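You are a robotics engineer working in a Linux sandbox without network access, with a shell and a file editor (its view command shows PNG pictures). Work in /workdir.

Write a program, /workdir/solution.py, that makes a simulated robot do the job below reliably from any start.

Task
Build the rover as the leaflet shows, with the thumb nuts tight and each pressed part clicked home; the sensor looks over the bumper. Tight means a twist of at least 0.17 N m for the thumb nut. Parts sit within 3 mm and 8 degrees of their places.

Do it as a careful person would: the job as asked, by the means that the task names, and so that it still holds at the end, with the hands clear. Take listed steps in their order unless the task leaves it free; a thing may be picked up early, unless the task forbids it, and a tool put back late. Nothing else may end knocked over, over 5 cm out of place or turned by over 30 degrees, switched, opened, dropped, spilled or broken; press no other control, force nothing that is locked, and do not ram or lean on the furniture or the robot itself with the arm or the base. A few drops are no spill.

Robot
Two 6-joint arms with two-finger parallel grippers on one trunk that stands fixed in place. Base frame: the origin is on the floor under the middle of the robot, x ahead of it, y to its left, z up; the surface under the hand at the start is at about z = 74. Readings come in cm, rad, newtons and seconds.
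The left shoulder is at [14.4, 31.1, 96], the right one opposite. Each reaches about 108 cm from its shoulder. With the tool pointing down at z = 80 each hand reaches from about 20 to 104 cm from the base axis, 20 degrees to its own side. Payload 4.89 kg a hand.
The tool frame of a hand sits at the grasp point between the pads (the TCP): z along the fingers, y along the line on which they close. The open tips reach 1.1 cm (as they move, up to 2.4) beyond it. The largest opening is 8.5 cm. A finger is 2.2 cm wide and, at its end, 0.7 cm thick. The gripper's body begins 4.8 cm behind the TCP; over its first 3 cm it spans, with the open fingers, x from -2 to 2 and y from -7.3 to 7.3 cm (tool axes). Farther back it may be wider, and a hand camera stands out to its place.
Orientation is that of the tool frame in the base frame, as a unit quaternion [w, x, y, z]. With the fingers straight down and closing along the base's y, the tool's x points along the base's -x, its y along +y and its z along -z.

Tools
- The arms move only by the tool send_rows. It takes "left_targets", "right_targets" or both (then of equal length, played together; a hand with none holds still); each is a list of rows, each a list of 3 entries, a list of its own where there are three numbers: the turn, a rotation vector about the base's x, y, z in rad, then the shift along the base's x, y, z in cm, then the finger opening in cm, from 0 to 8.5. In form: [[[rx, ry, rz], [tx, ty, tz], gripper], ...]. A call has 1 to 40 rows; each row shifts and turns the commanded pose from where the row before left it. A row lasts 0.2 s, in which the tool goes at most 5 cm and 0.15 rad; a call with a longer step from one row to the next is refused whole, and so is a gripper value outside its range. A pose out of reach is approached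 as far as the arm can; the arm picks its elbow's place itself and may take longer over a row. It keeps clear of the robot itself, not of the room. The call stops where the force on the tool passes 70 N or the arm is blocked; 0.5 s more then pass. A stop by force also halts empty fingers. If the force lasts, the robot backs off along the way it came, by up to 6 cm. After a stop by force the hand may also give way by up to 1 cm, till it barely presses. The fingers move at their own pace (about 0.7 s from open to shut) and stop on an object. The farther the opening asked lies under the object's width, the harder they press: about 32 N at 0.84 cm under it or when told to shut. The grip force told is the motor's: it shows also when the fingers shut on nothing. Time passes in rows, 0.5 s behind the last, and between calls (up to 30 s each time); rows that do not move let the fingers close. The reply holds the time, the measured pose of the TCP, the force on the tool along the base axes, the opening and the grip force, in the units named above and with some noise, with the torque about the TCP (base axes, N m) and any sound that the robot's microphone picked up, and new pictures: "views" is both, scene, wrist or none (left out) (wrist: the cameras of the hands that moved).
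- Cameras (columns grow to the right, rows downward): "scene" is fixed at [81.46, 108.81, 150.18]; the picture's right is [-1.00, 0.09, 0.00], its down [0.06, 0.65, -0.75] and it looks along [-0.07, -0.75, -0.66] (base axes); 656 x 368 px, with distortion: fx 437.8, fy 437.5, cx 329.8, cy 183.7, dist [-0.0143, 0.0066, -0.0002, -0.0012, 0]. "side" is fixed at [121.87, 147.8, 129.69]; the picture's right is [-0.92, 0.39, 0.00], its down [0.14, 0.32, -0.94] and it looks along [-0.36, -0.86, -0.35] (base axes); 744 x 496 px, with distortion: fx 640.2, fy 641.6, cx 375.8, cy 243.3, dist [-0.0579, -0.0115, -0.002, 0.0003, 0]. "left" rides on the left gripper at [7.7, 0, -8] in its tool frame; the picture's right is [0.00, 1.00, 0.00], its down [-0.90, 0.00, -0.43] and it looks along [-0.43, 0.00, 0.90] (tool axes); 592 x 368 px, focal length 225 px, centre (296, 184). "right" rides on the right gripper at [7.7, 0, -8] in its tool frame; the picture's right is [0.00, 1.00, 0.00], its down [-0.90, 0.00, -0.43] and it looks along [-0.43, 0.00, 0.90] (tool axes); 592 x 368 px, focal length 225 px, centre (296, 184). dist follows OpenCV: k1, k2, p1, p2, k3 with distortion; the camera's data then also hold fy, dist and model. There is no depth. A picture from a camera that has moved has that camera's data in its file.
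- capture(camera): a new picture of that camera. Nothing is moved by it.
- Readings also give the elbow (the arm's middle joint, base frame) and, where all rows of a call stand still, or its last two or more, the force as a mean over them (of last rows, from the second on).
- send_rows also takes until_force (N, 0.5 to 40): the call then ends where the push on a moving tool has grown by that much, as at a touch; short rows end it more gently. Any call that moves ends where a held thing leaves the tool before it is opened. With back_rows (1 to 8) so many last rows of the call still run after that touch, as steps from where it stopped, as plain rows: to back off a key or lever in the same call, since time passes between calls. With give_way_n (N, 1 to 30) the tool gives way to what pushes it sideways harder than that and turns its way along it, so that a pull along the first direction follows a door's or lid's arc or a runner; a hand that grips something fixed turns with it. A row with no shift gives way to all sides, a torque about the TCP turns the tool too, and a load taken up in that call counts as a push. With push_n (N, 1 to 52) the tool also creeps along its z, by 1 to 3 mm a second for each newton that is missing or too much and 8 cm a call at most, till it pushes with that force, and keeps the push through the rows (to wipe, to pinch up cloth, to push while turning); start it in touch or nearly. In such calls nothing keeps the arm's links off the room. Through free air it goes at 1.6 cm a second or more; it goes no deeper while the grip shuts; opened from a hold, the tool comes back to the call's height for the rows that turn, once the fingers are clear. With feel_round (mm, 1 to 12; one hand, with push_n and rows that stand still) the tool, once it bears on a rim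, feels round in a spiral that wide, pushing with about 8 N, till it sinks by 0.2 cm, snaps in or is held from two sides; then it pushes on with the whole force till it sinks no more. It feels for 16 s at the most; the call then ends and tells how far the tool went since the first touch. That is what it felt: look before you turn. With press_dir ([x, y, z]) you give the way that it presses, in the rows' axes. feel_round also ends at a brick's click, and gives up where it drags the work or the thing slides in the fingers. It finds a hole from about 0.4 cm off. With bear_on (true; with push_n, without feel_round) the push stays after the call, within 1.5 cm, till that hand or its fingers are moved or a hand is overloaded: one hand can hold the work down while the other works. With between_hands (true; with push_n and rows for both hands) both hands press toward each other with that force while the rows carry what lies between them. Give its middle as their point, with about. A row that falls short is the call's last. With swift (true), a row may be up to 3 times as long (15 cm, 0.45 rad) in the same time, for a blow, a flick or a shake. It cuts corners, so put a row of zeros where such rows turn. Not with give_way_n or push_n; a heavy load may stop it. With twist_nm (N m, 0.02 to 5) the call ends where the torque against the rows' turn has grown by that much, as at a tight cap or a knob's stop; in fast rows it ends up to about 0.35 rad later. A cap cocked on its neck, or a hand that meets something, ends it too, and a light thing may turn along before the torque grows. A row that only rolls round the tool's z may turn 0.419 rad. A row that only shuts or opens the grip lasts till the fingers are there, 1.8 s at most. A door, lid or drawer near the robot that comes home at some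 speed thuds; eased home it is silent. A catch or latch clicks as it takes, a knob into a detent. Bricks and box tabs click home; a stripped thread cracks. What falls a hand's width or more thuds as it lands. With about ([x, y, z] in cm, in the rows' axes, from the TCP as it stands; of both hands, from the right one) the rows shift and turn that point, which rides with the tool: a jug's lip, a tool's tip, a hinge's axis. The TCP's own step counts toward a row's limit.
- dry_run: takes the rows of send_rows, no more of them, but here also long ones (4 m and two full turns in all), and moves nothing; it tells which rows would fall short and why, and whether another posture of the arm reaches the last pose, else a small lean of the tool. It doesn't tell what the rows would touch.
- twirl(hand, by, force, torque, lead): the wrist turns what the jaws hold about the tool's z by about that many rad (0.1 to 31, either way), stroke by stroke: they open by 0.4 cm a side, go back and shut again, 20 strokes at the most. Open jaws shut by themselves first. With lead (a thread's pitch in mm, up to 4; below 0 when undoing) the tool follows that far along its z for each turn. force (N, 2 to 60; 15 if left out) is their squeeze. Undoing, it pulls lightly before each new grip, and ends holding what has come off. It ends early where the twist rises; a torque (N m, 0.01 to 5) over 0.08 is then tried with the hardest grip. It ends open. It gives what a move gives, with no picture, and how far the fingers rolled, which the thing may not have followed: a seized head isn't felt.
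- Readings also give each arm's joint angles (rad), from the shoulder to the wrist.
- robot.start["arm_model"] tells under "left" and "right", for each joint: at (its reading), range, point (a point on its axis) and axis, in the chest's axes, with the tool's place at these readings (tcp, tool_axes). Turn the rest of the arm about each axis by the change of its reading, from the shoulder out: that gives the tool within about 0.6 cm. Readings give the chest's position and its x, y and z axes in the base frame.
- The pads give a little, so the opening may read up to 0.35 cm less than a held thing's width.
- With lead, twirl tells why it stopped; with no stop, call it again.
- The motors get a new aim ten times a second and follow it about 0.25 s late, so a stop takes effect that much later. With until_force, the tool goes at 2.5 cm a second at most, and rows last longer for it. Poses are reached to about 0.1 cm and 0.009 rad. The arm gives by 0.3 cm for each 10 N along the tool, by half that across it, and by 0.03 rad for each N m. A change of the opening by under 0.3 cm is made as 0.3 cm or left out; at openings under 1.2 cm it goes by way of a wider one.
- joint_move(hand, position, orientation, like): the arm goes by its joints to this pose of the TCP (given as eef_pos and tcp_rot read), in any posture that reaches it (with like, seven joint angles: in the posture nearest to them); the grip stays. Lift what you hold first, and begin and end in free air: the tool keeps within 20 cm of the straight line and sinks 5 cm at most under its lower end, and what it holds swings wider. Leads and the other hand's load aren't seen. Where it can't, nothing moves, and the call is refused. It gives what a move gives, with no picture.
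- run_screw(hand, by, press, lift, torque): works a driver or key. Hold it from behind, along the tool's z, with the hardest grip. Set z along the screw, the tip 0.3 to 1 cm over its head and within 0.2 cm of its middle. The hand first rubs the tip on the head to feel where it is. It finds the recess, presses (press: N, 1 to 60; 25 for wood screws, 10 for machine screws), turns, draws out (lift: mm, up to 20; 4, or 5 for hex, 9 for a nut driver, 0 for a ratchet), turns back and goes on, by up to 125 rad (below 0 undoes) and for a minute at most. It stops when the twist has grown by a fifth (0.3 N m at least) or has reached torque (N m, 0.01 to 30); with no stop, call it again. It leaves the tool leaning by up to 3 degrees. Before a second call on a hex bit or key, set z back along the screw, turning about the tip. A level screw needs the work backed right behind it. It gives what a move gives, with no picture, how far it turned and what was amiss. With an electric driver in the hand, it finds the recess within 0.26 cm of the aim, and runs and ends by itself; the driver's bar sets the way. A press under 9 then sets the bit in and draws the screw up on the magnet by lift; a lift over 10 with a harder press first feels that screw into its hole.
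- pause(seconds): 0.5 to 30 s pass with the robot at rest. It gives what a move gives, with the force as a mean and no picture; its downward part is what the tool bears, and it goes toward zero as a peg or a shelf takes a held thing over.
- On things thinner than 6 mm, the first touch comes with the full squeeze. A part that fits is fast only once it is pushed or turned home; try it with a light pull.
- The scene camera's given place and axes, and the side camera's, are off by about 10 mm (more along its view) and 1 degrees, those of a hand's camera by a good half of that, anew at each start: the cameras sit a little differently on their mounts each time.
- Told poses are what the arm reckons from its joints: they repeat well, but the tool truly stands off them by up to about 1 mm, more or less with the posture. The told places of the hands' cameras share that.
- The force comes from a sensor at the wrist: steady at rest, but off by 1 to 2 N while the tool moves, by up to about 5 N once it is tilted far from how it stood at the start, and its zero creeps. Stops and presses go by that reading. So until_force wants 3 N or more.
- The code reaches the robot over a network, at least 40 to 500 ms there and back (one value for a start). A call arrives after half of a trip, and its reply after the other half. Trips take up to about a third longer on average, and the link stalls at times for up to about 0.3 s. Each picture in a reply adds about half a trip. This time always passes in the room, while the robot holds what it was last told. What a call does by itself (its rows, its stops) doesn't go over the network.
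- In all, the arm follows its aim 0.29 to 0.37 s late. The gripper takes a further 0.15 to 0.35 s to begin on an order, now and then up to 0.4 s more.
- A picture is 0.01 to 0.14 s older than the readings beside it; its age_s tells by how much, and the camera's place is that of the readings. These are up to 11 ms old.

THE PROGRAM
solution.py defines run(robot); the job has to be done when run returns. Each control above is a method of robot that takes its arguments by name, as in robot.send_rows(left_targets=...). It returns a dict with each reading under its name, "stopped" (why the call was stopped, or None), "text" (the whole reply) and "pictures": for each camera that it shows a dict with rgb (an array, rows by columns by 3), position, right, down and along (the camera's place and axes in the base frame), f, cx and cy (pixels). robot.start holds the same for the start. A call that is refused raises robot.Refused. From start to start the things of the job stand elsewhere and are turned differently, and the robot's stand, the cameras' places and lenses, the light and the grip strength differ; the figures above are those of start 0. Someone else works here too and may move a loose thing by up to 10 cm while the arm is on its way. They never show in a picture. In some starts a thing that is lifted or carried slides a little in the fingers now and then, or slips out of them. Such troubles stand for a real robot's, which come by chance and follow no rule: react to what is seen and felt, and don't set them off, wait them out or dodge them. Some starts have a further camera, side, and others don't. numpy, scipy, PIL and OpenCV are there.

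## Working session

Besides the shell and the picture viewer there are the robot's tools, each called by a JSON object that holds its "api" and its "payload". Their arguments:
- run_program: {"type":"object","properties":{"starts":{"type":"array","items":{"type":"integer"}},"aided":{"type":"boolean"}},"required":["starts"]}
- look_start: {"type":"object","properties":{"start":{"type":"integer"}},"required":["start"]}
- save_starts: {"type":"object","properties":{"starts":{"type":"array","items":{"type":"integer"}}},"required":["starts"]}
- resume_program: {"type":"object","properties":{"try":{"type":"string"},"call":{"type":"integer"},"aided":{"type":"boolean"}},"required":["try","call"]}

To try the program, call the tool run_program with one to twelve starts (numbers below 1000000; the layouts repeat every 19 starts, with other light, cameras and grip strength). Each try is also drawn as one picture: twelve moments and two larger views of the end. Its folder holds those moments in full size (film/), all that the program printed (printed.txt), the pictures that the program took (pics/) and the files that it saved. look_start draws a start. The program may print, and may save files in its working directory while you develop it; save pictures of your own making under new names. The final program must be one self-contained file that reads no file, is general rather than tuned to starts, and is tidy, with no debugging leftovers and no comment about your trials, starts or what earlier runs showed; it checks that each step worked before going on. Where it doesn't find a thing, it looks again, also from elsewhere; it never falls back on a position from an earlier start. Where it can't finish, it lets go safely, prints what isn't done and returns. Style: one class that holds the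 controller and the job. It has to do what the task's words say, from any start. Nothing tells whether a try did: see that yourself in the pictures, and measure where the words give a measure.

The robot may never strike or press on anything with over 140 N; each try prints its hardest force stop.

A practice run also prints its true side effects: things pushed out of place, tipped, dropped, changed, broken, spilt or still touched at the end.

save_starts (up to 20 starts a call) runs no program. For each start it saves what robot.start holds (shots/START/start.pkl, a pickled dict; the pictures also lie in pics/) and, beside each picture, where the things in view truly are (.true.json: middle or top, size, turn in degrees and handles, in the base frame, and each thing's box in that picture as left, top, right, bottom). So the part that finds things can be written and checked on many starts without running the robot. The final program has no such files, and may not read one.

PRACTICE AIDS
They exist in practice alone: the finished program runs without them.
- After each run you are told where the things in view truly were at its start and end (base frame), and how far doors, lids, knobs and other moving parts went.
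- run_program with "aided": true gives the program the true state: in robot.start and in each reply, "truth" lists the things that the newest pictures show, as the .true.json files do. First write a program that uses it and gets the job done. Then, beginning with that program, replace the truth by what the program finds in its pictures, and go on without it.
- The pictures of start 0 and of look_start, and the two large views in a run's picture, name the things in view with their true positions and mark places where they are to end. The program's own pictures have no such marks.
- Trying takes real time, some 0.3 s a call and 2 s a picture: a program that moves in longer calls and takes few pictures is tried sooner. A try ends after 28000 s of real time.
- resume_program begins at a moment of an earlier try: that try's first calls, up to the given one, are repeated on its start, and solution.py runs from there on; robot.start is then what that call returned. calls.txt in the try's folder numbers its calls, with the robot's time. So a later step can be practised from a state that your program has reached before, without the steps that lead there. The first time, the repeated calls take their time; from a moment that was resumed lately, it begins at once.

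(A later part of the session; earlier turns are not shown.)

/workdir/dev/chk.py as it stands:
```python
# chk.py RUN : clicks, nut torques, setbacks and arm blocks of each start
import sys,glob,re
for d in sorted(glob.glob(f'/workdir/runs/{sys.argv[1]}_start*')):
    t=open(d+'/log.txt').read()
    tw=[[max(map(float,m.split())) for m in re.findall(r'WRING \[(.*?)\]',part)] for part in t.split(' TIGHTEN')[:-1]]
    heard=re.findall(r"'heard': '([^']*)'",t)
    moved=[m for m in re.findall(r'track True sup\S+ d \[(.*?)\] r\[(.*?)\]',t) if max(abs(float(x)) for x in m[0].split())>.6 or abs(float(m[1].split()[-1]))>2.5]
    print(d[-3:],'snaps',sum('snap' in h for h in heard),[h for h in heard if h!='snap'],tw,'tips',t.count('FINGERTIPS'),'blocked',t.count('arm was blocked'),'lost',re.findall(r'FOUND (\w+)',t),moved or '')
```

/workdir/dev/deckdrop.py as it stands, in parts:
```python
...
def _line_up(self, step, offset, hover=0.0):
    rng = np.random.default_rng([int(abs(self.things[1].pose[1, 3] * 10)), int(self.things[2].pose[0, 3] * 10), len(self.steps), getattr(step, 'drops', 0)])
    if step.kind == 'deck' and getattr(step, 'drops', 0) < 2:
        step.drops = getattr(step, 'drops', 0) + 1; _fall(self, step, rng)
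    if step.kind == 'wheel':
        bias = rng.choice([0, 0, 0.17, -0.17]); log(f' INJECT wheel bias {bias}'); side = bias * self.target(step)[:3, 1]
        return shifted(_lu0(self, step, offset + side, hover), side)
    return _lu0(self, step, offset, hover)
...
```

{"api": "run_program", "payload": {"starts": [300,301,302,303,304,305,306,307,308,309,313,314], "aided": true}}

```text
start 300: the program ran to its end; ended at 1470 s after 739 calls; force stops 0; side effects: none; picture: runs/041_start300/film.png
truly, at the start (base frame, cm): rover chassis middle [82.7, 27.9, 77.4], turned -118.0 degrees; gear motor middle [90.4, 39.7, 75.2], turned 47.0 degrees; gear motor middle [101.6, 23.8, 75.2], turned 69.0 degrees; rover battery middle [101.1, 58.4, 75.1], turned -138.0 degrees; spacer middle [64.3, 35.3, 75.8], turned -138.0 degrees; spacer middle [55.7, 28.2, 75.8], turned -117.0 degrees; spacer middle [60.5, 32.3, 75.8], turned -151.0 degrees; rover deck middle [66.2, 15.7, 76.3], turned -131.0 degrees; motor clip middle [93.1, 48.3, 75.5], turned -134.0 degrees; rover wheel middle [108.7, 54.0, 77.6], turned -51.0 degrees; motor clip middle [98.7, 45.2, 75.5], turned -137.0 degrees; rover wheel middle [104.1, 50.7, 77.6], turned -51.0 degrees; bumper middle [84.7, 53.3, 75.1], turned -121.0 degrees; thumb nut middle [52.0, 16.8, 74.6], turned -136.0 degrees; thumb nut middle [46.1, 17.7, 74.6], turned -119.0 degrees; thumb nut middle [40.0, 7.9, 74.6], turned -167.0 degrees
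truly, at the end (base frame, cm): rover chassis middle [79.1, 20.8, 77.4], turned -118.0 degrees; gear motor middle [80.7, 24.4, 76.8], turned 62.0 degrees; gear motor middle [77.0, 17.4, 76.8], turned 62.0 degrees; rover battery middle [82.9, 18.8, 76.5], turned -118.0 degrees; spacer middle [86.1, 17.1, 77.2], turned 178.0 degrees; spacer middle [76.9, 27.2, 77.2], turned -148.0 degrees; spacer middle [72.5, 19.1, 77.2], turned 175.0 degrees; rover deck middle [80.3, 20.1, 79.8], turned -118.0 degrees; motor clip middle [80.9, 24.9, 77.0], turned -117.0 degrees; rover wheel middle [82.2, 27.2, 76.8], turned 152.0 degrees; motor clip middle [76.7, 17.0, 77.0], turned -118.0 degrees; rover wheel middle [75.5, 14.7, 76.8], turned -28.0 degrees; bumper middle [72.2, 24.5, 76.6], turned -118.0 degrees; thumb nut middle [52.0, 16.8, 74.6], turned -136.0 degrees; thumb nut middle [46.1, 17.7, 74.6], turned -119.0 degrees; thumb nut middle [40.0, 7.9, 74.6], turned -167.0 degrees
Setback: the wheel would not go onto its shaft.
Setback: the wheel would not go onto its shaft.
Setback: the wheel would not go onto its shaft.
Setback: the wheel would not go onto its shaft.
Setback: the deck slipped out of the fingers.
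Setback: the deck slipped out of the fingers.
Stopped, as limit. Not done: nut, nut, nut, sensor, controller, beacon, antenna.

start 301: the program ran to its end; ended at 1147 s after 505 calls; force stops 0; side effects: none; picture: runs/041_start301/film.png
truly, at the start (base frame, cm): rover chassis middle [85.6, 29.7, 77.4], turned -121.0 degrees; gear motor middle [96.6, 42.9, 75.2], turned 57.0 degrees; gear motor middle [102.0, 35.5, 75.2], turned 48.0 degrees; rover battery middle [100.3, 59.8, 75.1], turned -99.0 degrees; spacer middle [65.0, 28.3, 75.8], turned -126.0 degrees; spacer middle [66.2, 36.2, 75.8], turned -148.0 degrees; spacer middle [55.7, 27.3, 75.8], turned -159.0 degrees; rover deck middle [70.7, 17.8, 76.3], turned -131.0 degrees; motor clip middle [95.4, 49.8, 75.5], turned -132.0 degrees; rover wheel middle [111.2, 56.1, 77.6], turned -19.0 degrees; motor clip middle [88.1, 43.3, 75.5], turned -158.0 degrees; rover wheel middle [109.0, 50.9, 77.6], turned -19.0 degrees; bumper middle [88.5, 55.6, 75.1], turned -136.0 degrees; thumb nut middle [50.1, 20.1, 74.6], turned -150.0 degrees; thumb nut middle [46.0, 15.2, 74.6], turned -118.0 degrees; thumb nut middle [42.7, 9.8, 74.6], turned -142.0 degrees
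truly, at the end (base frame, cm): rover chassis middle [86.3, 30.8, 77.4], turned -121.0 degrees; gear motor middle [88.1, 34.4, 76.8], turned 59.0 degrees; gear motor middle [84.0, 27.5, 76.8], turned -1.0 degrees; rover battery middle [90.1, 28.5, 76.5], turned -121.0 degrees; spacer middle [93.1, 26.7, 77.2], turned -142.0 degrees; spacer middle [79.7, 29.3, 77.3], turned -179.0 degrees; spacer middle [84.4, 37.2, 77.2], turned 170.0 degrees; rover deck middle [87.5, 30.1, 79.8], turned -120.0 degrees; motor clip middle [83.7, 27.1, 77.0], turned -121.0 degrees; rover wheel middle [89.7, 37.0, 76.8], turned -31.0 degrees; motor clip middle [88.3, 34.8, 77.0], turned -121.0 degrees; rover wheel middle [82.5, 24.8, 76.8], turned 150.0 degrees; bumper middle [79.6, 34.8, 76.6], turned -121.0 degrees; thumb nut middle [50.1, 20.1, 74.6], turned -150.0 degrees; thumb nut middle [46.0, 15.2, 74.6], turned -118.0 degrees; thumb nut middle [42.7, 9.8, 74.6], turned -142.0 degrees
Setback: the left hand was stopped: stopped in row 9 (left hand): the force on the tool changed by as much as was asked; the commanded pose now lies on the row's line, as far along as the tool got.
Setback: the left hand was stopped: stopped in row 9 (left hand): the force on the tool changed by as much as was asked; the commanded pose now lies on the row's line, as far along as the tool got.
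Setback: the deck slipped out of the fingers.
Setback: the deck slipped out of the fingers.
Stopped, as limit. Not done: nut, nut, nut, sensor, controller, beacon, antenna.

start 302: the program ran to its end; ended at 973 s after 479 calls; force stops 0; side effects: none; picture: runs/041_start302/film.png
truly, at the start (base frame, cm): rover chassis middle [86.6, 28.3, 77.4], turned -168.0 degrees; gear motor middle [98.7, 45.3, 75.2], turned 41.0 degrees; gear motor middle [102.3, 40.6, 75.2], turned 20.0 degrees; rover battery middle [97.7, 56.3, 75.1], turned -152.0 degrees; spacer middle [69.0, 32.4, 75.8], turned -139.0 degrees; spacer middle [63.0, 31.6, 75.8], turned -105.0 degrees; spacer middle [54.2, 24.1, 75.8], turned -135.0 degrees; rover deck middle [69.1, 19.8, 76.3], turned -137.0 degrees; motor clip middle [91.9, 53.0, 75.5], turned -136.0 degrees; rover wheel middle [112.9, 54.5, 77.6], turned -66.0 degrees; motor clip middle [81.1, 45.1, 75.5], turned -125.0 degrees; rover wheel middle [107.7, 52.5, 77.6], turned -66.0 degrees; bumper middle [84.5, 54.2, 75.1], turned -150.0 degrees; thumb nut middle [50.5, 19.8, 74.6], turned -152.0 degrees; thumb nut middle [45.3, 16.1, 74.6], turned -137.0 degrees; thumb nut middle [41.7, 6.1, 74.6], turned -154.0 degrees
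truly, at the end (base frame, cm): rover chassis middle [86.2, 28.2, 77.4], turned -169.0 degrees; gear motor middle [90.1, 29.2, 76.8], turned 10.0 degrees; gear motor middle [82.3, 27.7, 76.8], turned 10.0 degrees; rover battery middle [87.0, 23.9, 76.5], turned 11.0 degrees; spacer middle [87.7, 20.5, 77.2], turned 100.0 degrees; spacer middle [80.7, 32.1, 77.2], turned 173.0 degrees; spacer middle [89.7, 33.9, 77.2], turned 159.0 degrees; rover deck middle [86.5, 26.9, 79.8], turned -169.0 degrees; motor clip middle [81.8, 27.6, 77.0], turned -168.0 degrees; rover wheel middle [93.2, 29.8, 76.8], turned -79.0 degrees; motor clip middle [90.6, 29.4, 77.0], turned -169.0 degrees; rover wheel middle [79.2, 27.2, 76.8], turned -80.0 degrees; bumper middle [84.7, 35.9, 76.6], turned -169.0 degrees; thumb nut middle [50.5, 19.8, 74.6], turned -152.0 degrees; thumb nut middle [45.3, 16.1, 74.6], turned -137.0 degrees; thumb nut middle [41.7, 6.1, 74.6], turned -154.0 degrees
Setback: the battery slipped out of the fingers.
Setback: the deck slipped out of the fingers.
Setback: the deck slipped out of the fingers.
Stopped, as limit. Not done: nut, nut, nut, sensor, controller, beacon, antenna.

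start 303: the program ran to its end; ended at 928 s after 445 calls; force stops 0; side effects: none; picture: runs/041_start303/film.png
truly, at the start (base frame, cm): rover chassis middle [81.9, 25.9, 77.4], turned -123.0 degrees; gear motor middle [94.6, 42.3, 75.2], turned 45.0 degrees; gear motor middle [101.8, 40.2, 75.2], turned 62.0 degrees; rover battery middle [98.9, 58.6, 75.1], turned -132.0 degrees; spacer middle [62.7, 34.9, 75.8], turned -109.0 degrees; spacer middle [60.7, 29.5, 75.8], turned -99.0 degrees; spacer middle [52.1, 24.5, 75.8], turned -147.0 degrees; rover deck middle [68.7, 17.8, 76.3], turned -135.0 degrees; motor clip middle [86.6, 40.2, 75.5], turned -150.0 degrees; rover wheel middle [107.6, 54.4, 77.6], turned -44.0 degrees; motor clip middle [92.6, 33.3, 75.5], turned -160.0 degrees; rover wheel middle [103.5, 50.6, 77.6], turned -44.0 degrees; bumper middle [94.1, 61.4, 75.1], turned -144.0 degrees; thumb nut middle [58.8, 14.9, 74.6], turned -158.0 degrees; thumb nut middle [50.9, 20.1, 74.6], turned -141.0 degrees; thumb nut middle [44.4, 14.2, 74.6], turned -157.0 degrees
truly, at the end (base frame, cm): rover chassis middle [82.4, 26.2, 77.4], turned -123.0 degrees; gear motor middle [84.3, 29.7, 76.8], turned 56.0 degrees; gear motor middle [80.0, 23.0, 76.8], turned 13.0 degrees; rover battery middle [86.1, 23.8, 76.5], turned -123.0 degrees; spacer middle [89.0, 21.9, 77.2], turned -145.0 degrees; spacer middle [75.7, 25.1, 77.3], turned -142.0 degrees; spacer middle [80.8, 32.7, 77.2], turned -168.0 degrees; rover deck middle [83.6, 25.4, 79.8], turned -123.0 degrees; motor clip middle [84.5, 30.1, 77.0], turned -123.0 degrees; rover wheel middle [86.0, 32.3, 76.8], turned -33.0 degrees; motor clip middle [79.7,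 22.6, 77.0], turned -122.0 degrees; rover wheel middle [78.3, 20.4, 76.8], turned -32.0 degrees; bumper middle [75.8, 30.4, 76.6], turned -123.0 degrees; thumb nut middle [58.8, 14.9, 74.6], turned -158.0 degrees; thumb nut middle [50.9, 20.1, 74.6], turned -141.0 degrees; thumb nut middle [44.4, 14.2, 74.6], turned -157.0 degrees
Setback: the deck slipped out of the fingers.
Setback: the deck slipped out of the fingers.
Stopped, as limit. Not done: nut, nut, nut, sensor, controller, beacon, antenna.

start 304: the program ran to its end; ended at 965 s after 447 calls; force stops 0; side effects: none; picture: runs/041_start304/film.png
truly, at the start (base frame, cm): rover chassis middle [82.7, 34.1, 77.4], turned -110.0 degrees; gear motor middle [94.0, 44.2, 75.2], turned 45.0 degrees; gear motor middle [100.0, 42.1, 75.2], turned 25.0 degrees; rover battery middle [105.6, 60.3, 75.1], turned -142.0 degrees; spacer middle [70.2, 27.2, 75.8], turned -119.0 degrees; spacer middle [63.1, 30.2, 75.8], turned -102.0 degrees; spacer middle [65.8, 19.4, 75.8], turned -105.0 degrees; rover deck middle [73.5, 9.7, 76.3], turned -152.0 degrees; motor clip middle [93.7, 54.7, 75.5], turned -135.0 degrees; rover wheel middle [112.0, 52.5, 77.6], turned -57.0 degrees; motor clip middle [88.6, 49.9, 75.5], turned -134.0 degrees; rover wheel middle [107.2, 49.8, 77.6], turned -57.0 degrees; bumper middle [84.8, 55.6, 75.1], turned -143.0 degrees; thumb nut middle [50.5, 19.6, 74.6], turned -167.0 degrees; thumb nut middle [52.9, 10.6, 74.6], turned -155.0 degrees; thumb nut middle [44.8, 14.6, 74.6], turned -106.0 degrees
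truly, at the end (base frame, cm): rover chassis middle [82.5, 34.2, 77.4], turned -110.0 degrees; gear motor middle [83.6, 38.1, 76.8], turned 70.0 degrees; gear motor middle [80.8, 30.6, 76.8], turned 70.0 degrees; rover battery middle [86.7, 32.8, 76.5], turned 70.0 degrees; spacer middle [89.9, 31.6, 77.2], turned -140.0 degrees; spacer middle [79.4, 40.3, 77.2], turned -119.0 degrees; spacer middle [76.3, 31.7, 77.3], turned -117.0 degrees; rover deck middle [83.9, 33.8, 79.8], turned -110.0 degrees; motor clip middle [80.7, 30.1, 77.0], turned -109.0 degrees; rover wheel middle [84.7, 41.1, 76.8], turned -19.0 degrees; motor clip middle [83.8, 38.6, 77.0], turned -110.0 degrees; rover wheel middle [79.7, 27.7, 76.8], turned -21.0 degrees; bumper middle [75.2, 36.9, 76.6], turned -110.0 degrees; thumb nut middle [50.5, 19.6, 74.6], turned -167.0 degrees; thumb nut middle [52.9, 10.6, 74.6], turned -155.0 degrees; thumb nut middle [44.8, 14.6, 74.6], turned -106.0 degrees
Setback: the deck slipped out of the fingers.
Setback: the deck slipped out of the fingers.
Stopped, as limit. Not done: nut, nut, nut, sensor, controller, beacon, antenna.

start 305: the program ran to its end; ended at 842 s after 453 calls; force stops 0; side effects: none; picture: runs/041_start305/film.png
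truly, at the start (base frame, cm): rover chassis middle [83.5, 30.6, 77.4], turned -142.0 degrees; gear motor middle [99.6, 31.8, 75.2], turned 65.0 degrees; gear motor middle [94.9, 40.3, 75.2], turned 62.0 degrees; rover battery middle [104.1, 60.0, 75.1], turned -164.0 degrees; spacer middle [66.9, 27.5, 75.8], turned -97.0 degrees; spacer middle [60.0, 24.6, 75.8], turned -165.0 degrees; spacer middle [58.0, 30.4, 75.8], turned -137.0 degrees; rover deck middle [71.6, 14.5, 76.3], turned -142.0 degrees; motor clip middle [92.9, 48.4, 75.5], turned -131.0 degrees; rover wheel middle [111.6, 51.8, 77.6], turned -49.0 degrees; motor clip middle [84.5, 48.3, 75.5], turned -109.0 degrees; rover wheel middle [107.2, 48.3, 77.6], turned -49.0 degrees; bumper middle [92.8, 59.8, 75.1], turned -116.0 degrees; thumb nut middle [57.4, 17.1, 74.6], turned -144.0 degrees; thumb nut middle [49.3, 14.4, 74.6], turned -144.0 degrees; thumb nut middle [43.2, 2.4, 74.6], turned -153.0 degrees
truly, at the end (base frame, cm): rover chassis middle [83.6, 30.8, 77.4], turned -143.0 degrees; gear motor middle [80.2, 28.7, 76.8], turned 159.0 degrees; gear motor middle [86.5, 33.6, 76.8], turned -142.0 degrees; rover battery middle [86.1, 27.4, 76.5], turned 38.0 degrees; spacer middle [88.3, 24.6, 77.2], turned -147.0 degrees; spacer middle [77.0, 32.0, 77.2], turned 148.0 degrees; spacer middle [84.2, 37.5, 77.2], turned 172.0 degrees; rover deck middle [84.3, 29.7, 79.8], turned -142.0 degrees; motor clip middle [79.8, 28.4, 77.0], turned -143.0 degrees; rover wheel middle [89.0, 35.5, 76.8], turned -53.0 degrees; motor clip middle [86.9, 33.8, 77.0], turned -142.0 degrees; rover wheel middle [77.8, 26.7, 76.8], turned -51.0 degrees; bumper middle [78.8, 37.1, 76.6], turned -143.0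 degrees; thumb nut middle [57.4, 17.1, 74.6], turned -144.0 degrees; thumb nut middle [49.3, 14.4, 74.6], turned -144.0 degrees; thumb nut middle [43.2, 2.4, 74.6], turned -153.0 degrees
Setback: the deck slipped out of the fingers.
Setback: the deck slipped out of the fingers.
Stopped, as limit. Not done: nut, nut, nut, sensor, controller, beacon, antenna.

start 306: the program ran to its end; ended at 817 s after 426 calls; force stops 0; side effects: none; picture: runs/041_start306/film.png
truly, at the start (base frame, cm): rover chassis middle [85.0, 31.7, 77.4], turned -155.0 degrees; gear motor middle [95.2, 41.5, 75.2], turned 41.0 degrees; gear motor middle [107.5, 32.4, 75.2], turned 35.0 degrees; rover battery middle [99.5, 59.4, 75.1], turned -142.0 degrees; spacer middle [69.3, 37.7, 75.8], turned -135.0 degrees; spacer middle [66.9, 27.3, 75.8], turned -134.0 degrees; spacer middle [62.8, 31.8, 75.8], turned -118.0 degrees; rover deck middle [74.5, 14.5, 76.3], turned -105.0 degrees; motor clip middle [95.3, 51.2, 75.5], turned -111.0 degrees; rover wheel middle [111.1, 55.1, 77.6], turned -28.0 degrees; motor clip middle [77.0, 44.4, 75.5], turned -132.0 degrees; rover wheel middle [108.2, 50.3, 77.6], turned -28.0 degrees; bumper middle [81.0, 52.2, 75.1], turned -131.0 degrees; thumb nut middle [58.6, 19.2, 74.6], turned -146.0 degrees; thumb nut middle [46.8, 16.3, 74.6], turned -131.0 degrees; thumb nut middle [46.3, 10.6, 74.6], turned -147.0 degrees
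truly, at the end (base frame, cm): rover chassis middle [85.6, 31.8, 77.4], turned -154.0 degrees; gear motor middle [89.1, 33.8, 76.8], turned 25.0 degrees; gear motor middle [81.9, 30.3, 76.8], turned 26.0 degrees; rover battery middle [87.5, 27.9, 76.5], turned 26.0 degrees; spacer middle [89.1, 24.7, 77.2], turned 158.0 degrees; spacer middle [79.3, 34.2, 77.2], turned 160.0 degrees; spacer middle [87.6, 38.3, 77.2], turned -175.0 degrees; rover deck middle [86.2, 30.4, 79.8], turned -154.0 degrees; motor clip middle [81.4, 30.1, 77.0], turned -154.0 degrees; rover wheel middle [91.9, 35.2, 76.8], turned -64.0 degrees; motor clip middle [89.5, 34.1, 77.0], turned -153.0 degrees; rover wheel middle [79.1, 29.0, 76.8], turned 116.0 degrees; bumper middle [82.1, 38.8, 76.6], turned -153.0 degrees; thumb nut middle [58.6, 19.2, 74.6], turned -146.0 degrees; thumb nut middle [46.8, 16.3, 74.6], turned -131.0 degrees; thumb nut middle [46.3, 10.6, 74.6], turned -147.0 degrees
Setback: the deck slipped out of the fingers.
Setback: the deck slipped out of the fingers.
Stopped, as limit. Not done: nut, nut, nut, sensor, controller, beacon, antenna.

start 307: the program ran to its end; ended at 918 s after 470 calls; force stops 0; side effects: none; picture: runs/041_start307/film.png
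truly, at the start (base frame, cm): rover chassis middle [81.5, 32.4, 77.4], turned -145.0 degrees; gear motor middle [95.4, 43.5, 75.2], turned 63.0 degrees; gear motor middle [105.0, 38.9, 75.2], turned 45.0 degrees; rover battery middle [99.1, 56.3, 75.1], turned -139.0 degrees; spacer middle [64.9, 35.4, 75.8], turned -103.0 degrees; spacer middle [58.1, 27.6, 75.8], turned -113.0 degrees; spacer middle [53.0, 24.7, 75.8], turned -131.0 degrees; rover deck middle [70.2, 19.7, 76.3], turned -155.0 degrees; motor clip middle [87.7, 40.5, 75.5], turned -136.0 degrees; rover wheel middle [113.0, 53.5, 77.6], turned -62.0 degrees; motor clip middle [96.1, 35.2, 75.5], turned -154.0 degrees; rover wheel middle [107.9, 51.2, 77.6], turned -62.0 degrees; bumper middle [89.6, 58.7, 75.1], turned -148.0 degrees; thumb nut middle [50.7, 18.8, 74.6], turned -149.0 degrees; thumb nut middle [47.2, 14.3, 74.6], turned -129.0 degrees; thumb nut middle [45.7, 8.7, 74.6], turned -127.0 degrees
truly, at the end (base frame, cm): rover chassis middle [80.3, 31.7, 77.4], turned -144.0 degrees; gear motor middle [83.4, 34.3, 76.8], turned 35.0 degrees; gear motor middle [76.9, 29.7, 76.8], turned 36.0 degrees; rover battery middle [82.8, 28.2, 76.5], turned -144.0 degrees; spacer middle [84.9, 25.4, 77.2], turned -158.0 degrees; spacer middle [73.6, 33.0, 77.2], turned -166.0 degrees; spacer middle [81.0, 38.4, 77.2], turned 175.0 degrees; rover deck middle [81.0, 30.5, 79.8], turned -144.0 degrees; motor clip middle [83.7, 34.6, 77.0], turned -144.0 degrees; rover wheel middle [85.9, 36.1, 76.8], turned -54.0 degrees; motor clip middle [76.5, 29.3, 77.0], turned -144.0 degrees; rover wheel middle [74.3, 27.9, 76.8], turned -55.0 degrees; bumper middle [75.7, 38.0, 76.6], turned -144.0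 degrees; thumb nut middle [50.7, 18.8, 74.6], turned -149.0 degrees; thumb nut middle [47.2, 14.3, 74.6], turned -129.0 degrees; thumb nut middle [45.7, 8.7, 74.6], turned -127.0 degrees
Setback: the deck slipped out of the fingers.
Setback: the deck slipped out of the fingers.
Stopped, as limit. Not done: nut, nut, nut, sensor, controller, beacon, antenna.

start 308: the program ran to its end; ended at 807 s after 423 calls; force stops 0; side effects: none; picture: runs/041_start308/film.png
truly, at the start (base frame, cm): rover chassis middle [82.9, 27.6, 77.4], turned -162.0 degrees; gear motor middle [95.4, 44.0, 75.2], turned 68.0 degrees; gear motor middle [105.4, 35.7, 75.2], turned 16.0 degrees; rover battery middle [98.2, 57.4, 75.1], turned -143.0 degrees; spacer middle [71.1, 39.3, 75.8], turned -144.0 degrees; spacer middle [63.8, 32.0, 75.8], turned -128.0 degrees; spacer middle [66.1, 26.7, 75.8], turned -142.0 degrees; rover deck middle [69.2, 11.9, 76.3], turned -135.0 degrees; motor clip middle [95.8, 35.6, 75.5], turned -133.0 degrees; rover wheel middle [110.6, 52.3, 77.6], turned -69.0 degrees; motor clip middle [84.5, 47.0, 75.5], turned -123.0 degrees; rover wheel middle [105.3, 50.6, 77.6], turned -69.0 degrees; bumper middle [88.1, 57.4, 75.1], turned -151.0 degrees; thumb nut middle [58.7, 21.7, 74.6], turned -130.0 degrees; thumb nut middle [50.2, 20.6, 74.6], turned -137.0 degrees; thumb nut middle [45.2, 13.7, 74.6], turned -124.0 degrees
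truly, at the end (base frame, cm): rover chassis middle [82.8, 27.6, 77.4], turned -162.0 degrees; gear motor middle [86.6, 29.1, 76.8], turned 18.0 degrees; gear motor middle [79.0, 26.6, 76.8], turned 19.0 degrees; rover battery middle [84.2, 23.4, 76.5], turned 18.0 degrees; spacer middle [85.2, 20.1, 77.2], turned 130.0 degrees; spacer middle [85.7, 33.7, 77.2], turned 158.0 degrees; spacer middle [76.9, 30.9, 77.3], turned 145.0 degrees; rover deck middle [83.3, 26.2, 79.8], turned -162.0 degrees; motor clip middle [78.4, 26.5, 77.0], turned -162.0 degrees; rover wheel middle [89.6, 30.1, 76.8], turned -72.0 degrees; motor clip middle [87.0, 29.3, 77.0], turned -163.0 degrees; rover wheel middle [76.0, 25.7, 76.8], turned -72.0 degrees; bumper middle [80.4, 35.0, 76.6], turned -162.0 degrees; thumb nut middle [58.7, 21.7, 74.6], turned -130.0 degrees; thumb nut middle [50.2, 20.6, 74.6], turned -137.0 degrees; thumb nut middle [45.2, 13.7, 74.6], turned -124.0 degrees
Setback: the deck slipped out of the fingers.
Setback: the deck slipped out of the fingers.
Stopped, as limit. Not done: nut, nut, nut, sensor, controller, beacon, antenna.

start 309: the program ran to its end; ended at 916 s after 475 calls; force stops 0; side effects: none; picture: runs/041_start309/film.png
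truly, at the start (base frame, cm): rover chassis middle [81.8, 32.7, 77.4], turned -139.0 degrees; gear motor middle [95.1, 27.9, 75.2], turned 35.0 degrees; gear motor middle [99.1, 36.5, 75.2], turned 58.0 degrees; rover battery middle [102.2, 58.8, 75.1], turned -111.0 degrees; spacer middle [63.5, 35.4, 75.8], turned -122.0 degrees; spacer middle [56.9, 27.8, 75.8], turned -103.0 degrees; spacer middle [60.3, 30.5, 75.8], turned -151.0 degrees; rover deck middle [70.6, 16.8, 76.3], turned -124.0 degrees; motor clip middle [92.7, 39.3, 75.5], turned -142.0 degrees; rover wheel middle [112.6, 56.3, 77.6], turned -38.0 degrees; motor clip middle [86.6, 43.3, 75.5], turned -99.0 degrees; rover wheel middle [108.8, 52.1, 77.6], turned -38.0 degrees; bumper middle [86.4, 53.0, 75.1], turned -121.0 degrees; thumb nut middle [52.9, 18.5, 74.6], turned -131.0 degrees; thumb nut middle [49.1, 14.7, 74.6], turned -140.0 degrees; thumb nut middle [41.9, 14.1, 74.6], turned -133.0 degrees
truly, at the end (base frame, cm): rover chassis middle [81.8, 32.6, 77.4], turned -139.0 degrees; gear motor middle [84.6, 35.5, 76.8], turned 40.0 degrees; gear motor middle [78.5, 30.3, 76.8], turned 39.0 degrees; rover battery middle [84.6, 29.3, 76.5], turned -140.0 degrees; spacer middle [86.9, 26.6, 77.2], turned 174.0 degrees; spacer middle [82.0, 39.3, 77.2], turned -173.0 degrees; spacer middle [75.0, 33.3, 77.3], turned 152.0 degrees; rover deck middle [82.7, 31.6, 79.8], turned -140.0 degrees; motor clip middle [78.1, 29.9, 77.0], turned -139.0 degrees; rover wheel middle [87.0, 37.5, 76.8], turned -49.0 degrees; motor clip middle [85.0, 35.8, 77.0], turned -139.0 degrees; rover wheel middle [76.1, 28.3, 76.8], turned 129.0 degrees; bumper middle [76.7, 38.6, 76.6], turned -139.0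 degrees; thumb nut middle [52.9, 18.5, 74.6], turned -131.0 degrees; thumb nut middle [49.1, 14.7, 74.6], turned -140.0 degrees; thumb nut middle [41.9, 14.1, 74.6], turned -133.0 degrees
Setback: the motor slipped out of the fingers.
Setback: the deck slipped out of the fingers.
Setback: the deck slipped out of the fingers.
Stopped, as limit. Not done: nut, nut, nut, sensor, controller, beacon, antenna.

start 313: the program ran to its end; ended at 1078 s after 510 calls; force stops 0; side effects: none; picture: runs/041_start313/film.png
truly, at the start (base frame, cm): rover chassis middle [83.1, 27.1, 77.4], turned -153.0 degrees; gear motor middle [97.7, 32.4, 75.2], turned 19.0 degrees; gear motor middle [102.4, 42.5, 75.2], turned 59.0 degrees; rover battery middle [100.8, 59.2, 75.1], turned -160.0 degrees; spacer middle [64.8, 32.0, 75.8], turned -155.0 degrees; spacer middle [62.7, 24.0, 75.8], turned -118.0 degrees; spacer middle [54.9, 24.7, 75.8], turned -125.0 degrees; rover deck middle [69.0, 14.1, 76.3], turned -126.0 degrees; motor clip middle [94.9, 48.0, 75.5], turned -122.0 degrees; rover wheel middle [112.4, 55.2, 77.6], turned -32.0 degrees; motor clip middle [87.4, 49.9, 75.5], turned -138.0 degrees; rover wheel middle [109.1, 50.6, 77.6], turned -32.0 degrees; bumper middle [84.0, 55.3, 75.1], turned -126.0 degrees; thumb nut middle [51.3, 18.5, 74.6], turned -157.0 degrees; thumb nut middle [57.4, 18.9, 74.6], turned -145.0 degrees; thumb nut middle [43.4, 7.9, 74.6], turned -154.0 degrees
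truly, at the end (base frame, cm): rover chassis middle [84.6, 27.6, 77.4], turned -152.0 degrees; gear motor middle [87.9, 29.8, 76.8], turned 28.0 degrees; gear motor middle [80.9, 26.1, 76.8], turned 28.0 degrees; rover battery middle [86.6, 23.8, 76.5], turned 28.0 degrees; spacer middle [88.3, 20.7, 77.2], turned 139.0 degrees; spacer middle [78.2, 29.8, 77.2], turned -157.0 degrees; spacer middle [86.3, 34.2, 77.2], turned 172.0 degrees; rover deck middle [85.2, 26.5, 79.8], turned -152.0 degrees; motor clip middle [80.5, 25.8, 77.0], turned -151.0 degrees; rover wheel middle [90.7, 31.2, 76.8], turned -62.0 degrees; motor clip middle [88.4, 30.1, 77.0], turned -152.0 degrees; rover wheel middle [78.2, 24.6, 76.8], turned 118.0 degrees; bumper middle [80.9, 34.5, 76.6], turned -152.0 degrees; thumb nut middle [51.3, 18.5, 74.6], turned -157.0 degrees; thumb nut middle [57.4, 18.9, 74.6], turned -145.0 degrees; thumb nut middle [43.4, 7.9, 74.6], turned -154.0 degrees
Setback: the deck slipped out of the fingers.
Setback: the deck slipped out of the fingers.
Stopped, as limit. Not done: nut, nut, nut, sensor, controller, beacon, antenna.

start 314: the program ran to its end; ended at 985 s after 485 calls; force stops 0; side effects: none; picture: runs/041_start314/film.png
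truly, at the start (base frame, cm): rover chassis middle [80.9, 32.3, 77.4], turned -148.0 degrees; gear motor middle [91.9, 40.2, 75.2], turned 64.0 degrees; gear motor middle [103.9, 37.1, 75.2], turned 81.0 degrees; rover battery middle [102.5, 59.7, 75.1], turned -117.0 degrees; spacer middle [63.9, 36.6, 75.8], turned -148.0 degrees; spacer middle [60.6, 33.4, 75.8], turned -129.0 degrees; spacer middle [59.2, 25.8, 75.8], turned -127.0 degrees; rover deck middle [69.1, 18.7, 76.3], turned -132.0 degrees; motor clip middle [92.2, 51.3, 75.5], turned -122.0 degrees; rover wheel middle [112.7, 51.4, 77.6], turned -65.0 degrees; motor clip middle [85.7, 50.4, 75.5], turned -147.0 degrees; rover wheel middle [107.5, 49.3, 77.6], turned -65.0 degrees; bumper middle [93.9, 61.1, 75.1], turned -133.0 degrees; thumb nut middle [53.0, 19.4, 74.6], turned -129.0 degrees; thumb nut middle [48.4, 12.3, 74.6], turned -132.0 degrees; thumb nut middle [46.8, 17.9, 74.6], turned -153.0 degrees
truly, at the end (base frame, cm): rover chassis middle [80.6, 32.0, 77.4], turned -148.0 degrees; gear motor middle [83.9, 34.4, 76.8], turned 31.0 degrees; gear motor middle [77.0, 30.2, 76.8], turned 32.0 degrees; rover battery middle [82.8, 28.4, 76.5], turned -148.0 degrees; spacer middle [84.7, 25.4, 77.2], turned 146.0 degrees; spacer middle [81.9, 38.6, 77.2], turned 171.0 degrees; spacer middle [74.0, 33.8, 77.2], turned -161.0 degrees; rover deck middle [81.3, 30.8, 79.8], turned -148.0 degrees; motor clip middle [76.6, 29.9, 77.0], turned -148.0 degrees; rover wheel middle [86.5, 36.1, 76.8], turned -58.0 degrees; motor clip middle [84.2, 34.7, 77.0], turned -148.0 degrees; rover wheel middle [74.3, 28.6, 76.8], turned -58.0 degrees; bumper middle [76.4, 38.7, 76.6], turned -148.0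 degrees; thumb nut middle [53.0, 19.4, 74.6], turned -129.0 degrees; thumb nut middle [48.4, 12.3, 74.6], turned -132.0 degrees; thumb nut middle [46.8, 17.9, 74.6], turned -153.0 degrees
Setback: the motor slipped out of the fingers.
Setback: the clip slipped out of the fingers.
Setback: the deck slipped out of the fingers.
Setback: the deck slipped out of the fingers.
Stopped, as limit. Not done: nut, nut, nut, sensor, controller, beacon, antenna.
```

```bash
cd /workdir; for d in runs/041_start*; do echo "${d: -3}: $(sed -n '/^== 04_wheel/,/^== 06/p' $d/log.txt | grep -E 'INJECT wheel|^== 05|SITS' | sed -E 's/ INJECT wheel bias//; s/== 05.*/|/; s/ SITS wheel (T|F).*/\1/' | tr '\n' ' ')"; done; grep -h WAYOUT runs/041*/log.txt; python3 dev/chk.py 041
```

```text
300:  0.0 T T |  0.17  0.17  0.17 F  0.17  0.17  0.17 F  0.17  0.17  0.17 F  0.17  0.17  0.17 F  0.17  0.17  0.17 T T 
301:  0.17  0.17  0.17 T T |  0.0 T T 
302:  0.0 T T |  0.0 T T 
303:  0.17 T T |  0.0 T T 
304:  0.0 T T |  0.17 T T 
305:  -0.17 T T |  0.0 T T 
306:  0.17  0.17  0.17 T T |  -0.17  -0.17 T T 
307:  -0.17  -0.17 T T |  0.17  0.17  0.17 T T 
308:  0.17 T T |  -0.17 T T 
309:  0.0 T T |  0.0 T T 
313:  0.17  0.17  0.17 T T |  0.0 T T 
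314:  -0.17 T T |  0.0 T T 
300 snaps 5 [] [] tips 0 blocked 0 lost ['wheel', 'wheel', 'wheel', 'wheel', 'deck', 'deck', 'deck'] [(' 0.63 -0.01 -0.  ', '0.  0.  0.6'), (' 0.68  0.02 -0.  ', ' 0.  -0.   0.4'), (' 0.62  0.01 -0.  ', '0.  0.  0.3'), (' 0.64  0.04 -0.  ', '0.  0.  0.3'), (' 0.68 -0.01 -0.  ', '0.  0.  0.2'), (' 0.73  0.01 -0.  ', '0.  0.  0.3'), (' 0.62  0.02 -0.  ', '0.  0.  0.3'), (' 0.73  0.   -0.  ', '0.  0.  0.1'), ('-0.63  0.14 -0.  ', '-0. -0. -2.')]
301 snaps 5 [] [] tips 0 blocked 0 lost ['spacer', 'wheel', 'deck', 'deck', 'deck'] [('-0.63  0.02  0.  ', ' 0.   0.  -0.1')]
302 snaps 5 [] [] tips 0 blocked 0 lost ['battery', 'deck', 'deck', 'deck'] 
303 snaps 5 [] [] tips 0 blocked 0 lost ['deck', 'deck', 'deck'] 
304 snaps 5 [] [] tips 0 blocked 0 lost ['deck', 'deck', 'deck'] 
305 snaps 6 ['pop'] [] tips 1 blocked 0 lost ['deck', 'deck', 'deck'] 
306 snaps 5 [] [] tips 0 blocked 0 lost ['deck', 'deck'] 
307 snaps 5 [] [] tips 0 blocked 0 lost ['deck', 'deck', 'deck'] [(' 0.72  0.02 -0.  ', ' 0.  -0.   0.1'), (' 0.68 -0.03 -0.  ', ' 0.  -0.   0.3')]
308 snaps 5 [] [] tips 0 blocked 0 lost ['motor', 'deck', 'deck'] 
309 snaps 5 [] [] tips 0 blocked 0 lost ['motor', 'spacer', 'deck', 'deck', 'deck'] 
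313 snaps 5 [] [] tips 0 blocked 0 lost ['clip', 'deck', 'deck', 'deck'] 
314 snaps 5 [] [] tips 0 blocked 0 lost ['motor', 'clip', 'deck', 'deck', 'deck'] 
```

```bash
cd /workdir && sed -n '/^== 04_wheel/,/^== 06/p' runs/041_start300/log.txt | grep -E -A14 'INJECT wheel' | sed -E 's/ +/ /g; s/M\[.*\] g/g/' | cut -c1-150 | head -90
```

```text
 INJECT wheel bias 0.0
 #158 t287.7 send_ l n2 [0. 0. 4.1] -> [88.87, 40.68, 84.94] F[ 0.5 0.1 -0.5] g5.57/33.9 
 #159 t290.5 send_ l n10 [-10.72 -20.23 0. ] -> [78.15, 20.48, 84.97] F[ 0.9 0.1 -0.3] g5.57/33.3 
 #160 t291.5 send_ l n1 [ 0. 0. -1.59] -> [78.13, 20.46, 83.36] F[ 0.6 -0.1 -0.2] g5.57/33.6 
 #161 t292.9 send_ l n3 [ 0. 0. -1.5] -> [78.12, 20.46, 81.88] F[ 0.4 -0.2 0.3] g5.57/34.0 
 #162 look
 load wheel d [-0.1 -0. -0.02] r[-0. 0.2 0.2] true[ 0.12 -0.06 0.04] 
 track True sup0.45 d [-0.01 0.01 -0. ] r[ 0. -0. 0.1] 
 #163 t296.3 send_ l n9 [-0.03 -0.09 -4.02] -> [78.18, 20.46, 77.84] F[0.7 0. 0.4] g5.57/33.8 
 #164 t299.5 send_ l n12 [ 0.58 1.05 -0. ] {'until_force': 8} -> [78.71, 21.51, 77.84] F[ 0.5 -0.5 -0.2] g5.57/33.2 
 #165 look
 track True sup0.52 d [ 0.05 -0.01 -0. ] r[ 0. 0. -0.] 
 #166 t302.2 send_ l n6 [ 0.25 0.45 -0. ] {'until_force': 8} -> [78.91, 21.91, 77.87] F[-0.7 -3.2 0.2] g5.57/33.1 
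 #167 t303.6 send_ l n1 [0. 0. 0.] -> [78.95, 22.01, 77.87] F[ 0.1 -0.6 -0.5] g6.36/0.0 
 #168 t305.0 send_ l n3 [-0.01 0.13 4.48] -> [78.99, 22.07, 82.3] F[ 0.4 -0.6 -0.6] g6.36/0.1 
--
 INJECT wheel bias 0.17
 #200 t365.1 send_ l n11 [-2.58 -4.71 2.51] -> [86.56, 35.99, 83.41] F[ 0.3 0. -0.6] g5.57/34.3 
 #201 t366.4 send_ l n3 [ 0. 0. -1.5] -> [86.58, 35.99, 81.83] F[ 0.7 -0.3 0. ] g5.57/33.9 
 #202 look
 load wheel d [-0.02 0. -0.04] r[ 0. 0.1 -0.1] true[ 0. -0.07 0.03] 
 track True sup0.56 d [ 0.02 0.01 -0. ] r[ 0. -0. 0.] 
 #203 t369.8 send_ l n9 [-0.01 -0.05 -4.04] -> [86.53, 35.91, 77.87] F[ 0.1 0.1 -0.6] g5.57/34.3 
 #204 t373.2 send_ l n13 [-0.58 -1.05 0. ] {'until_force': 8} -> [86.08, 34.92, 77.85] F[1.9 2.1 0. ] g5.57/33.7 
 #205 look
 track True sup0.46 d [ 0.51 0.02 -0. ] r[ 0. -0. 0.] 
 #206 t375.7 send_ l n4 [ 0.58 1.05 -0. ] -> [86.58, 35.92, 77.83] F[ 0.1 -0.2 -0.3] g5.57/33.5 
 #207 t377.3 send_ l n4 [0. 0. 4.] -> [86.58, 35.86, 81.85] F[ 0.3 -0.3 -1.3] g5.57/33.9 
 INJECT wheel bias 0.17
 #208 t378.5 send_ l n2 [-0.44 -0.3 0.02] -> [86.2, 35.62, 81.81] F[ 0.3 -0.2 -0.4] g5.57/33.6 
 #209 look
 load wheel d [ 0.02 0. -0.02] r[ 0. 0. -0.] true[ 0.03 -0.07 0.02] 
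 track True sup0.56 d [-0.01 -0.01 -0. ] r[ 0. -0. -0.] 
 #210 t381.9 send_ l n9 [ 0.01 0.03 -4.02] -> [86.21, 35.63, 77.85] F[ 0.4 -0.2 0.3] g5.57/33.4 
 #211 t385.1 send_ l n12 [-0.58 -1.05 0. ] {'until_force': 8} -> [85.6, 34.58, 77.85] F[1.7 3. 0.3] g5.57/33.3 
 #212 look
 track True sup0.48 d [ 0.63 -0.01 -0. ] r[0. 0. 0.6] 
 #213 t387.7 send_ l n4 [ 0.58 1.05 -0. ] -> [86.16, 35.53, 77.87] F[ 0.1 -0.5 -0.7] g5.57/34.2 
 #214 t389.3 send_ l n4 [0. 0. 4.] -> [86.09, 35.55, 81.8] F[ 0.5 -0.2 -0.9] g5.57/33.5 
 INJECT wheel bias 0.17
 #215 t390.5 send_ l n2 [-0.22 -0.6 0. ] -> [85.88, 34.98, 81.78] F[ 0.7 0.3 -1. ] g5.57/34.0 
 #216 look
 load wheel d [ 0.01 0. -0.01] r[ 0. -0. 0.] true[-0.03 -0.08 0.11] 
 track True sup0.56 d [ 0. -0. -0.] r[ 0. 0. -0.] 
 #217 t393.9 send_ l n9 [ 0.01 0.01 -4.01] -> [85.89, 34.97, 77.85] F[0.1 0. 1.3] g5.57/33.5 
 #218 t397.1 send_ l n12 [-0.57 -1.06 0. ] {'until_force': 8} -> [85.4, 34.04, 77.84] F[2.2 4. 2.1] g5.57/33.7 
 #219 look
 track True sup0.46 d [ 0.55 0.03 -0. ] r[0. 0. 0.1] 
 #220 t399.6 send_ l n4 [ 0.57 1.06 -0. ] -> [85.85, 34.87, 77.85] F[-0.6 -1.8 2.2] g5.57/34.0 
 #221 t401.2 send_ l n4 [0. 0. 4.] -> [85.84, 34.91, 81.74] F[ 0.6 -0.3 -1.1] g5.57/33.1 
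 PRINT Setback: the wheel would not go onto its shaft.
 #222 t404.0 send_ l n5 [0. 0. 5.] {'until_force': 15} -> [85.85, 34.89, 86.73] F[ 0.6 0. -1.3] g5.57/34.4 
 #223 look
 load wheel d [ 0.01 -0. -0.01] r[ 0. -0. -0.] true[-0.03 -0.12 0.09] 
--
 INJECT wheel bias 0.17
 #263 t497.2 send_ l n8 [-3.28 -2.89 2.57] -> [85.6, 34.51, 83.36] F[ 0.8 0.1 -0.9] g5.61/34.1 
 #264 t498.6 send_ l n3 [ 0. 0. -1.5] -> [85.58, 34.44, 81.89] F[ 0.6 -0.2 -0.6] g5.61/33.9 
 #265 look
 load wheel d [-0.06 0. -0.05] r[-0. 0.1 0.1] true[-0.02 -0.1 0.02] 
 track True sup0.55 d [ 0.02 0.01 -0. ] r[ 0. -0. -0.1] 
 #266 t502.0 send_ l n9 [-0.03 -0.08 -4.05] -> [85.55, 34.37, 77.84] F[ 0.4 -0.2 -0.4] g5.61/34.1 
 #267 t505.2 send_ l n12 [-0.57 -1.06 0. ] {'until_force': 8} -> [84.97, 33.36, 77.82] F[ 1.9 2.4 -0.3] g5.61/34.2 
 #268 look
 track True sup0.46 d [ 0.68 0.02 -0. ] r[ 0. -0. 0.4] 
 #269 t507.8 send_ l n4 [ 0.57 1.06 -0. ] -> [85.45, 34.35, 77.82] F[ 0.1 -0.9 -0.4] g5.61/33.8 
 #270 t509.4 send_ l n4 [0. 0. 4.] -> [85.51, 34.36, 81.87] F[ 0.8 -0.1 -1.2] g5.61/33.9 
 INJECT wheel bias 0.17
 #271 t510.5 send_ l n2 [-0.44 -0.54 -0. ] -> [85.07, 33.81, 81.78] F[ 1.3 0.3 -0.6] g5.61/33.6 
 #272 look
 load wheel d [ 0.02 0. -0.03] r[-0. 0. 0.] true[-0. -0.13 0.08] 
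 track True sup0.57 d [-0.02 -0.03 0. ] r[ 0. 0. -0.1] 
 #273 t513.9 send_ l n9 [ 0. 0.05 -4.03] -> [85.07, 33.91, 77.83] F[ 0.3 -0.1 0.5] g5.61/34.2 
 #274 t517.1 send_ l n12 [-0.56 -1.06 0. ] {'until_force': 8} -> [84.52, 32.87, 77.81] F[ 2. 2.3 -0.3] g5.61/33.9 
 #275 look
 track True sup0.45 d [ 0.62 0.01 -0. ] r[0. 0. 0.3] 
 #276 t519.7 send_ l n4 [ 0.56 1.06 -0. ] -> [85.05, 33.92, 77.81] F[ 0.5 -0.4 -0.4] g5.61/33.7 
 #277 t521.3 send_ l n4 [0. 0. 4.] -> [85.02, 33.89, 81.78] F[ 0.4 -0.3 -1.3] g5.61/34.0 
 INJECT wheel bias 0.17
 #278 t522.5 send_ l n2 [-0.15 -0.63 0. ] -> [84.87, 33.28, 81.79] F[ 0.7 0.1 -0.5] g5.61/33.9 
 #279 look
 load wheel d [ 0.01 0. -0.02] r[-0. -0. 0.] true[-0.06 -0.11 0.05] 
 track True sup0.55 d [ 0.03 -0.01 -0. ] r[ 0. -0. 0.] 
 #280 t526.7 send_ l n9 [-0.02 -0.01 -4.01] -> [84.9, 33.26, 77.79] F[0.4 0. 2.8] g5.61/34.0 
 #281 t530.1 send_ l n13 [-0.56 -1.06 0. ] {'until_force': 8} -> [84.48, 32.42, 77.8] F[2.7 4.5 3.1] g5.61/33.9 
 #282 look
 track True sup0.46 d [ 0.39 0.05 -0. ] r[0. 0. 0.] 
 #283 t532.8 send_ l n4 [ 0.56 1.06 -0. ] -> [84.87, 33.14, 77.78] F[-1. -3.3 3.8] g5.61/33.4 
 #284 t534.5 send_ l n4 [0. 0. 4.] -> [84.87, 33.28, 81.66] F[ 0.6 0.1 -0.9] g5.61/33.9 
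 PRINT Setback: the wheel would not go onto its shaft.
```

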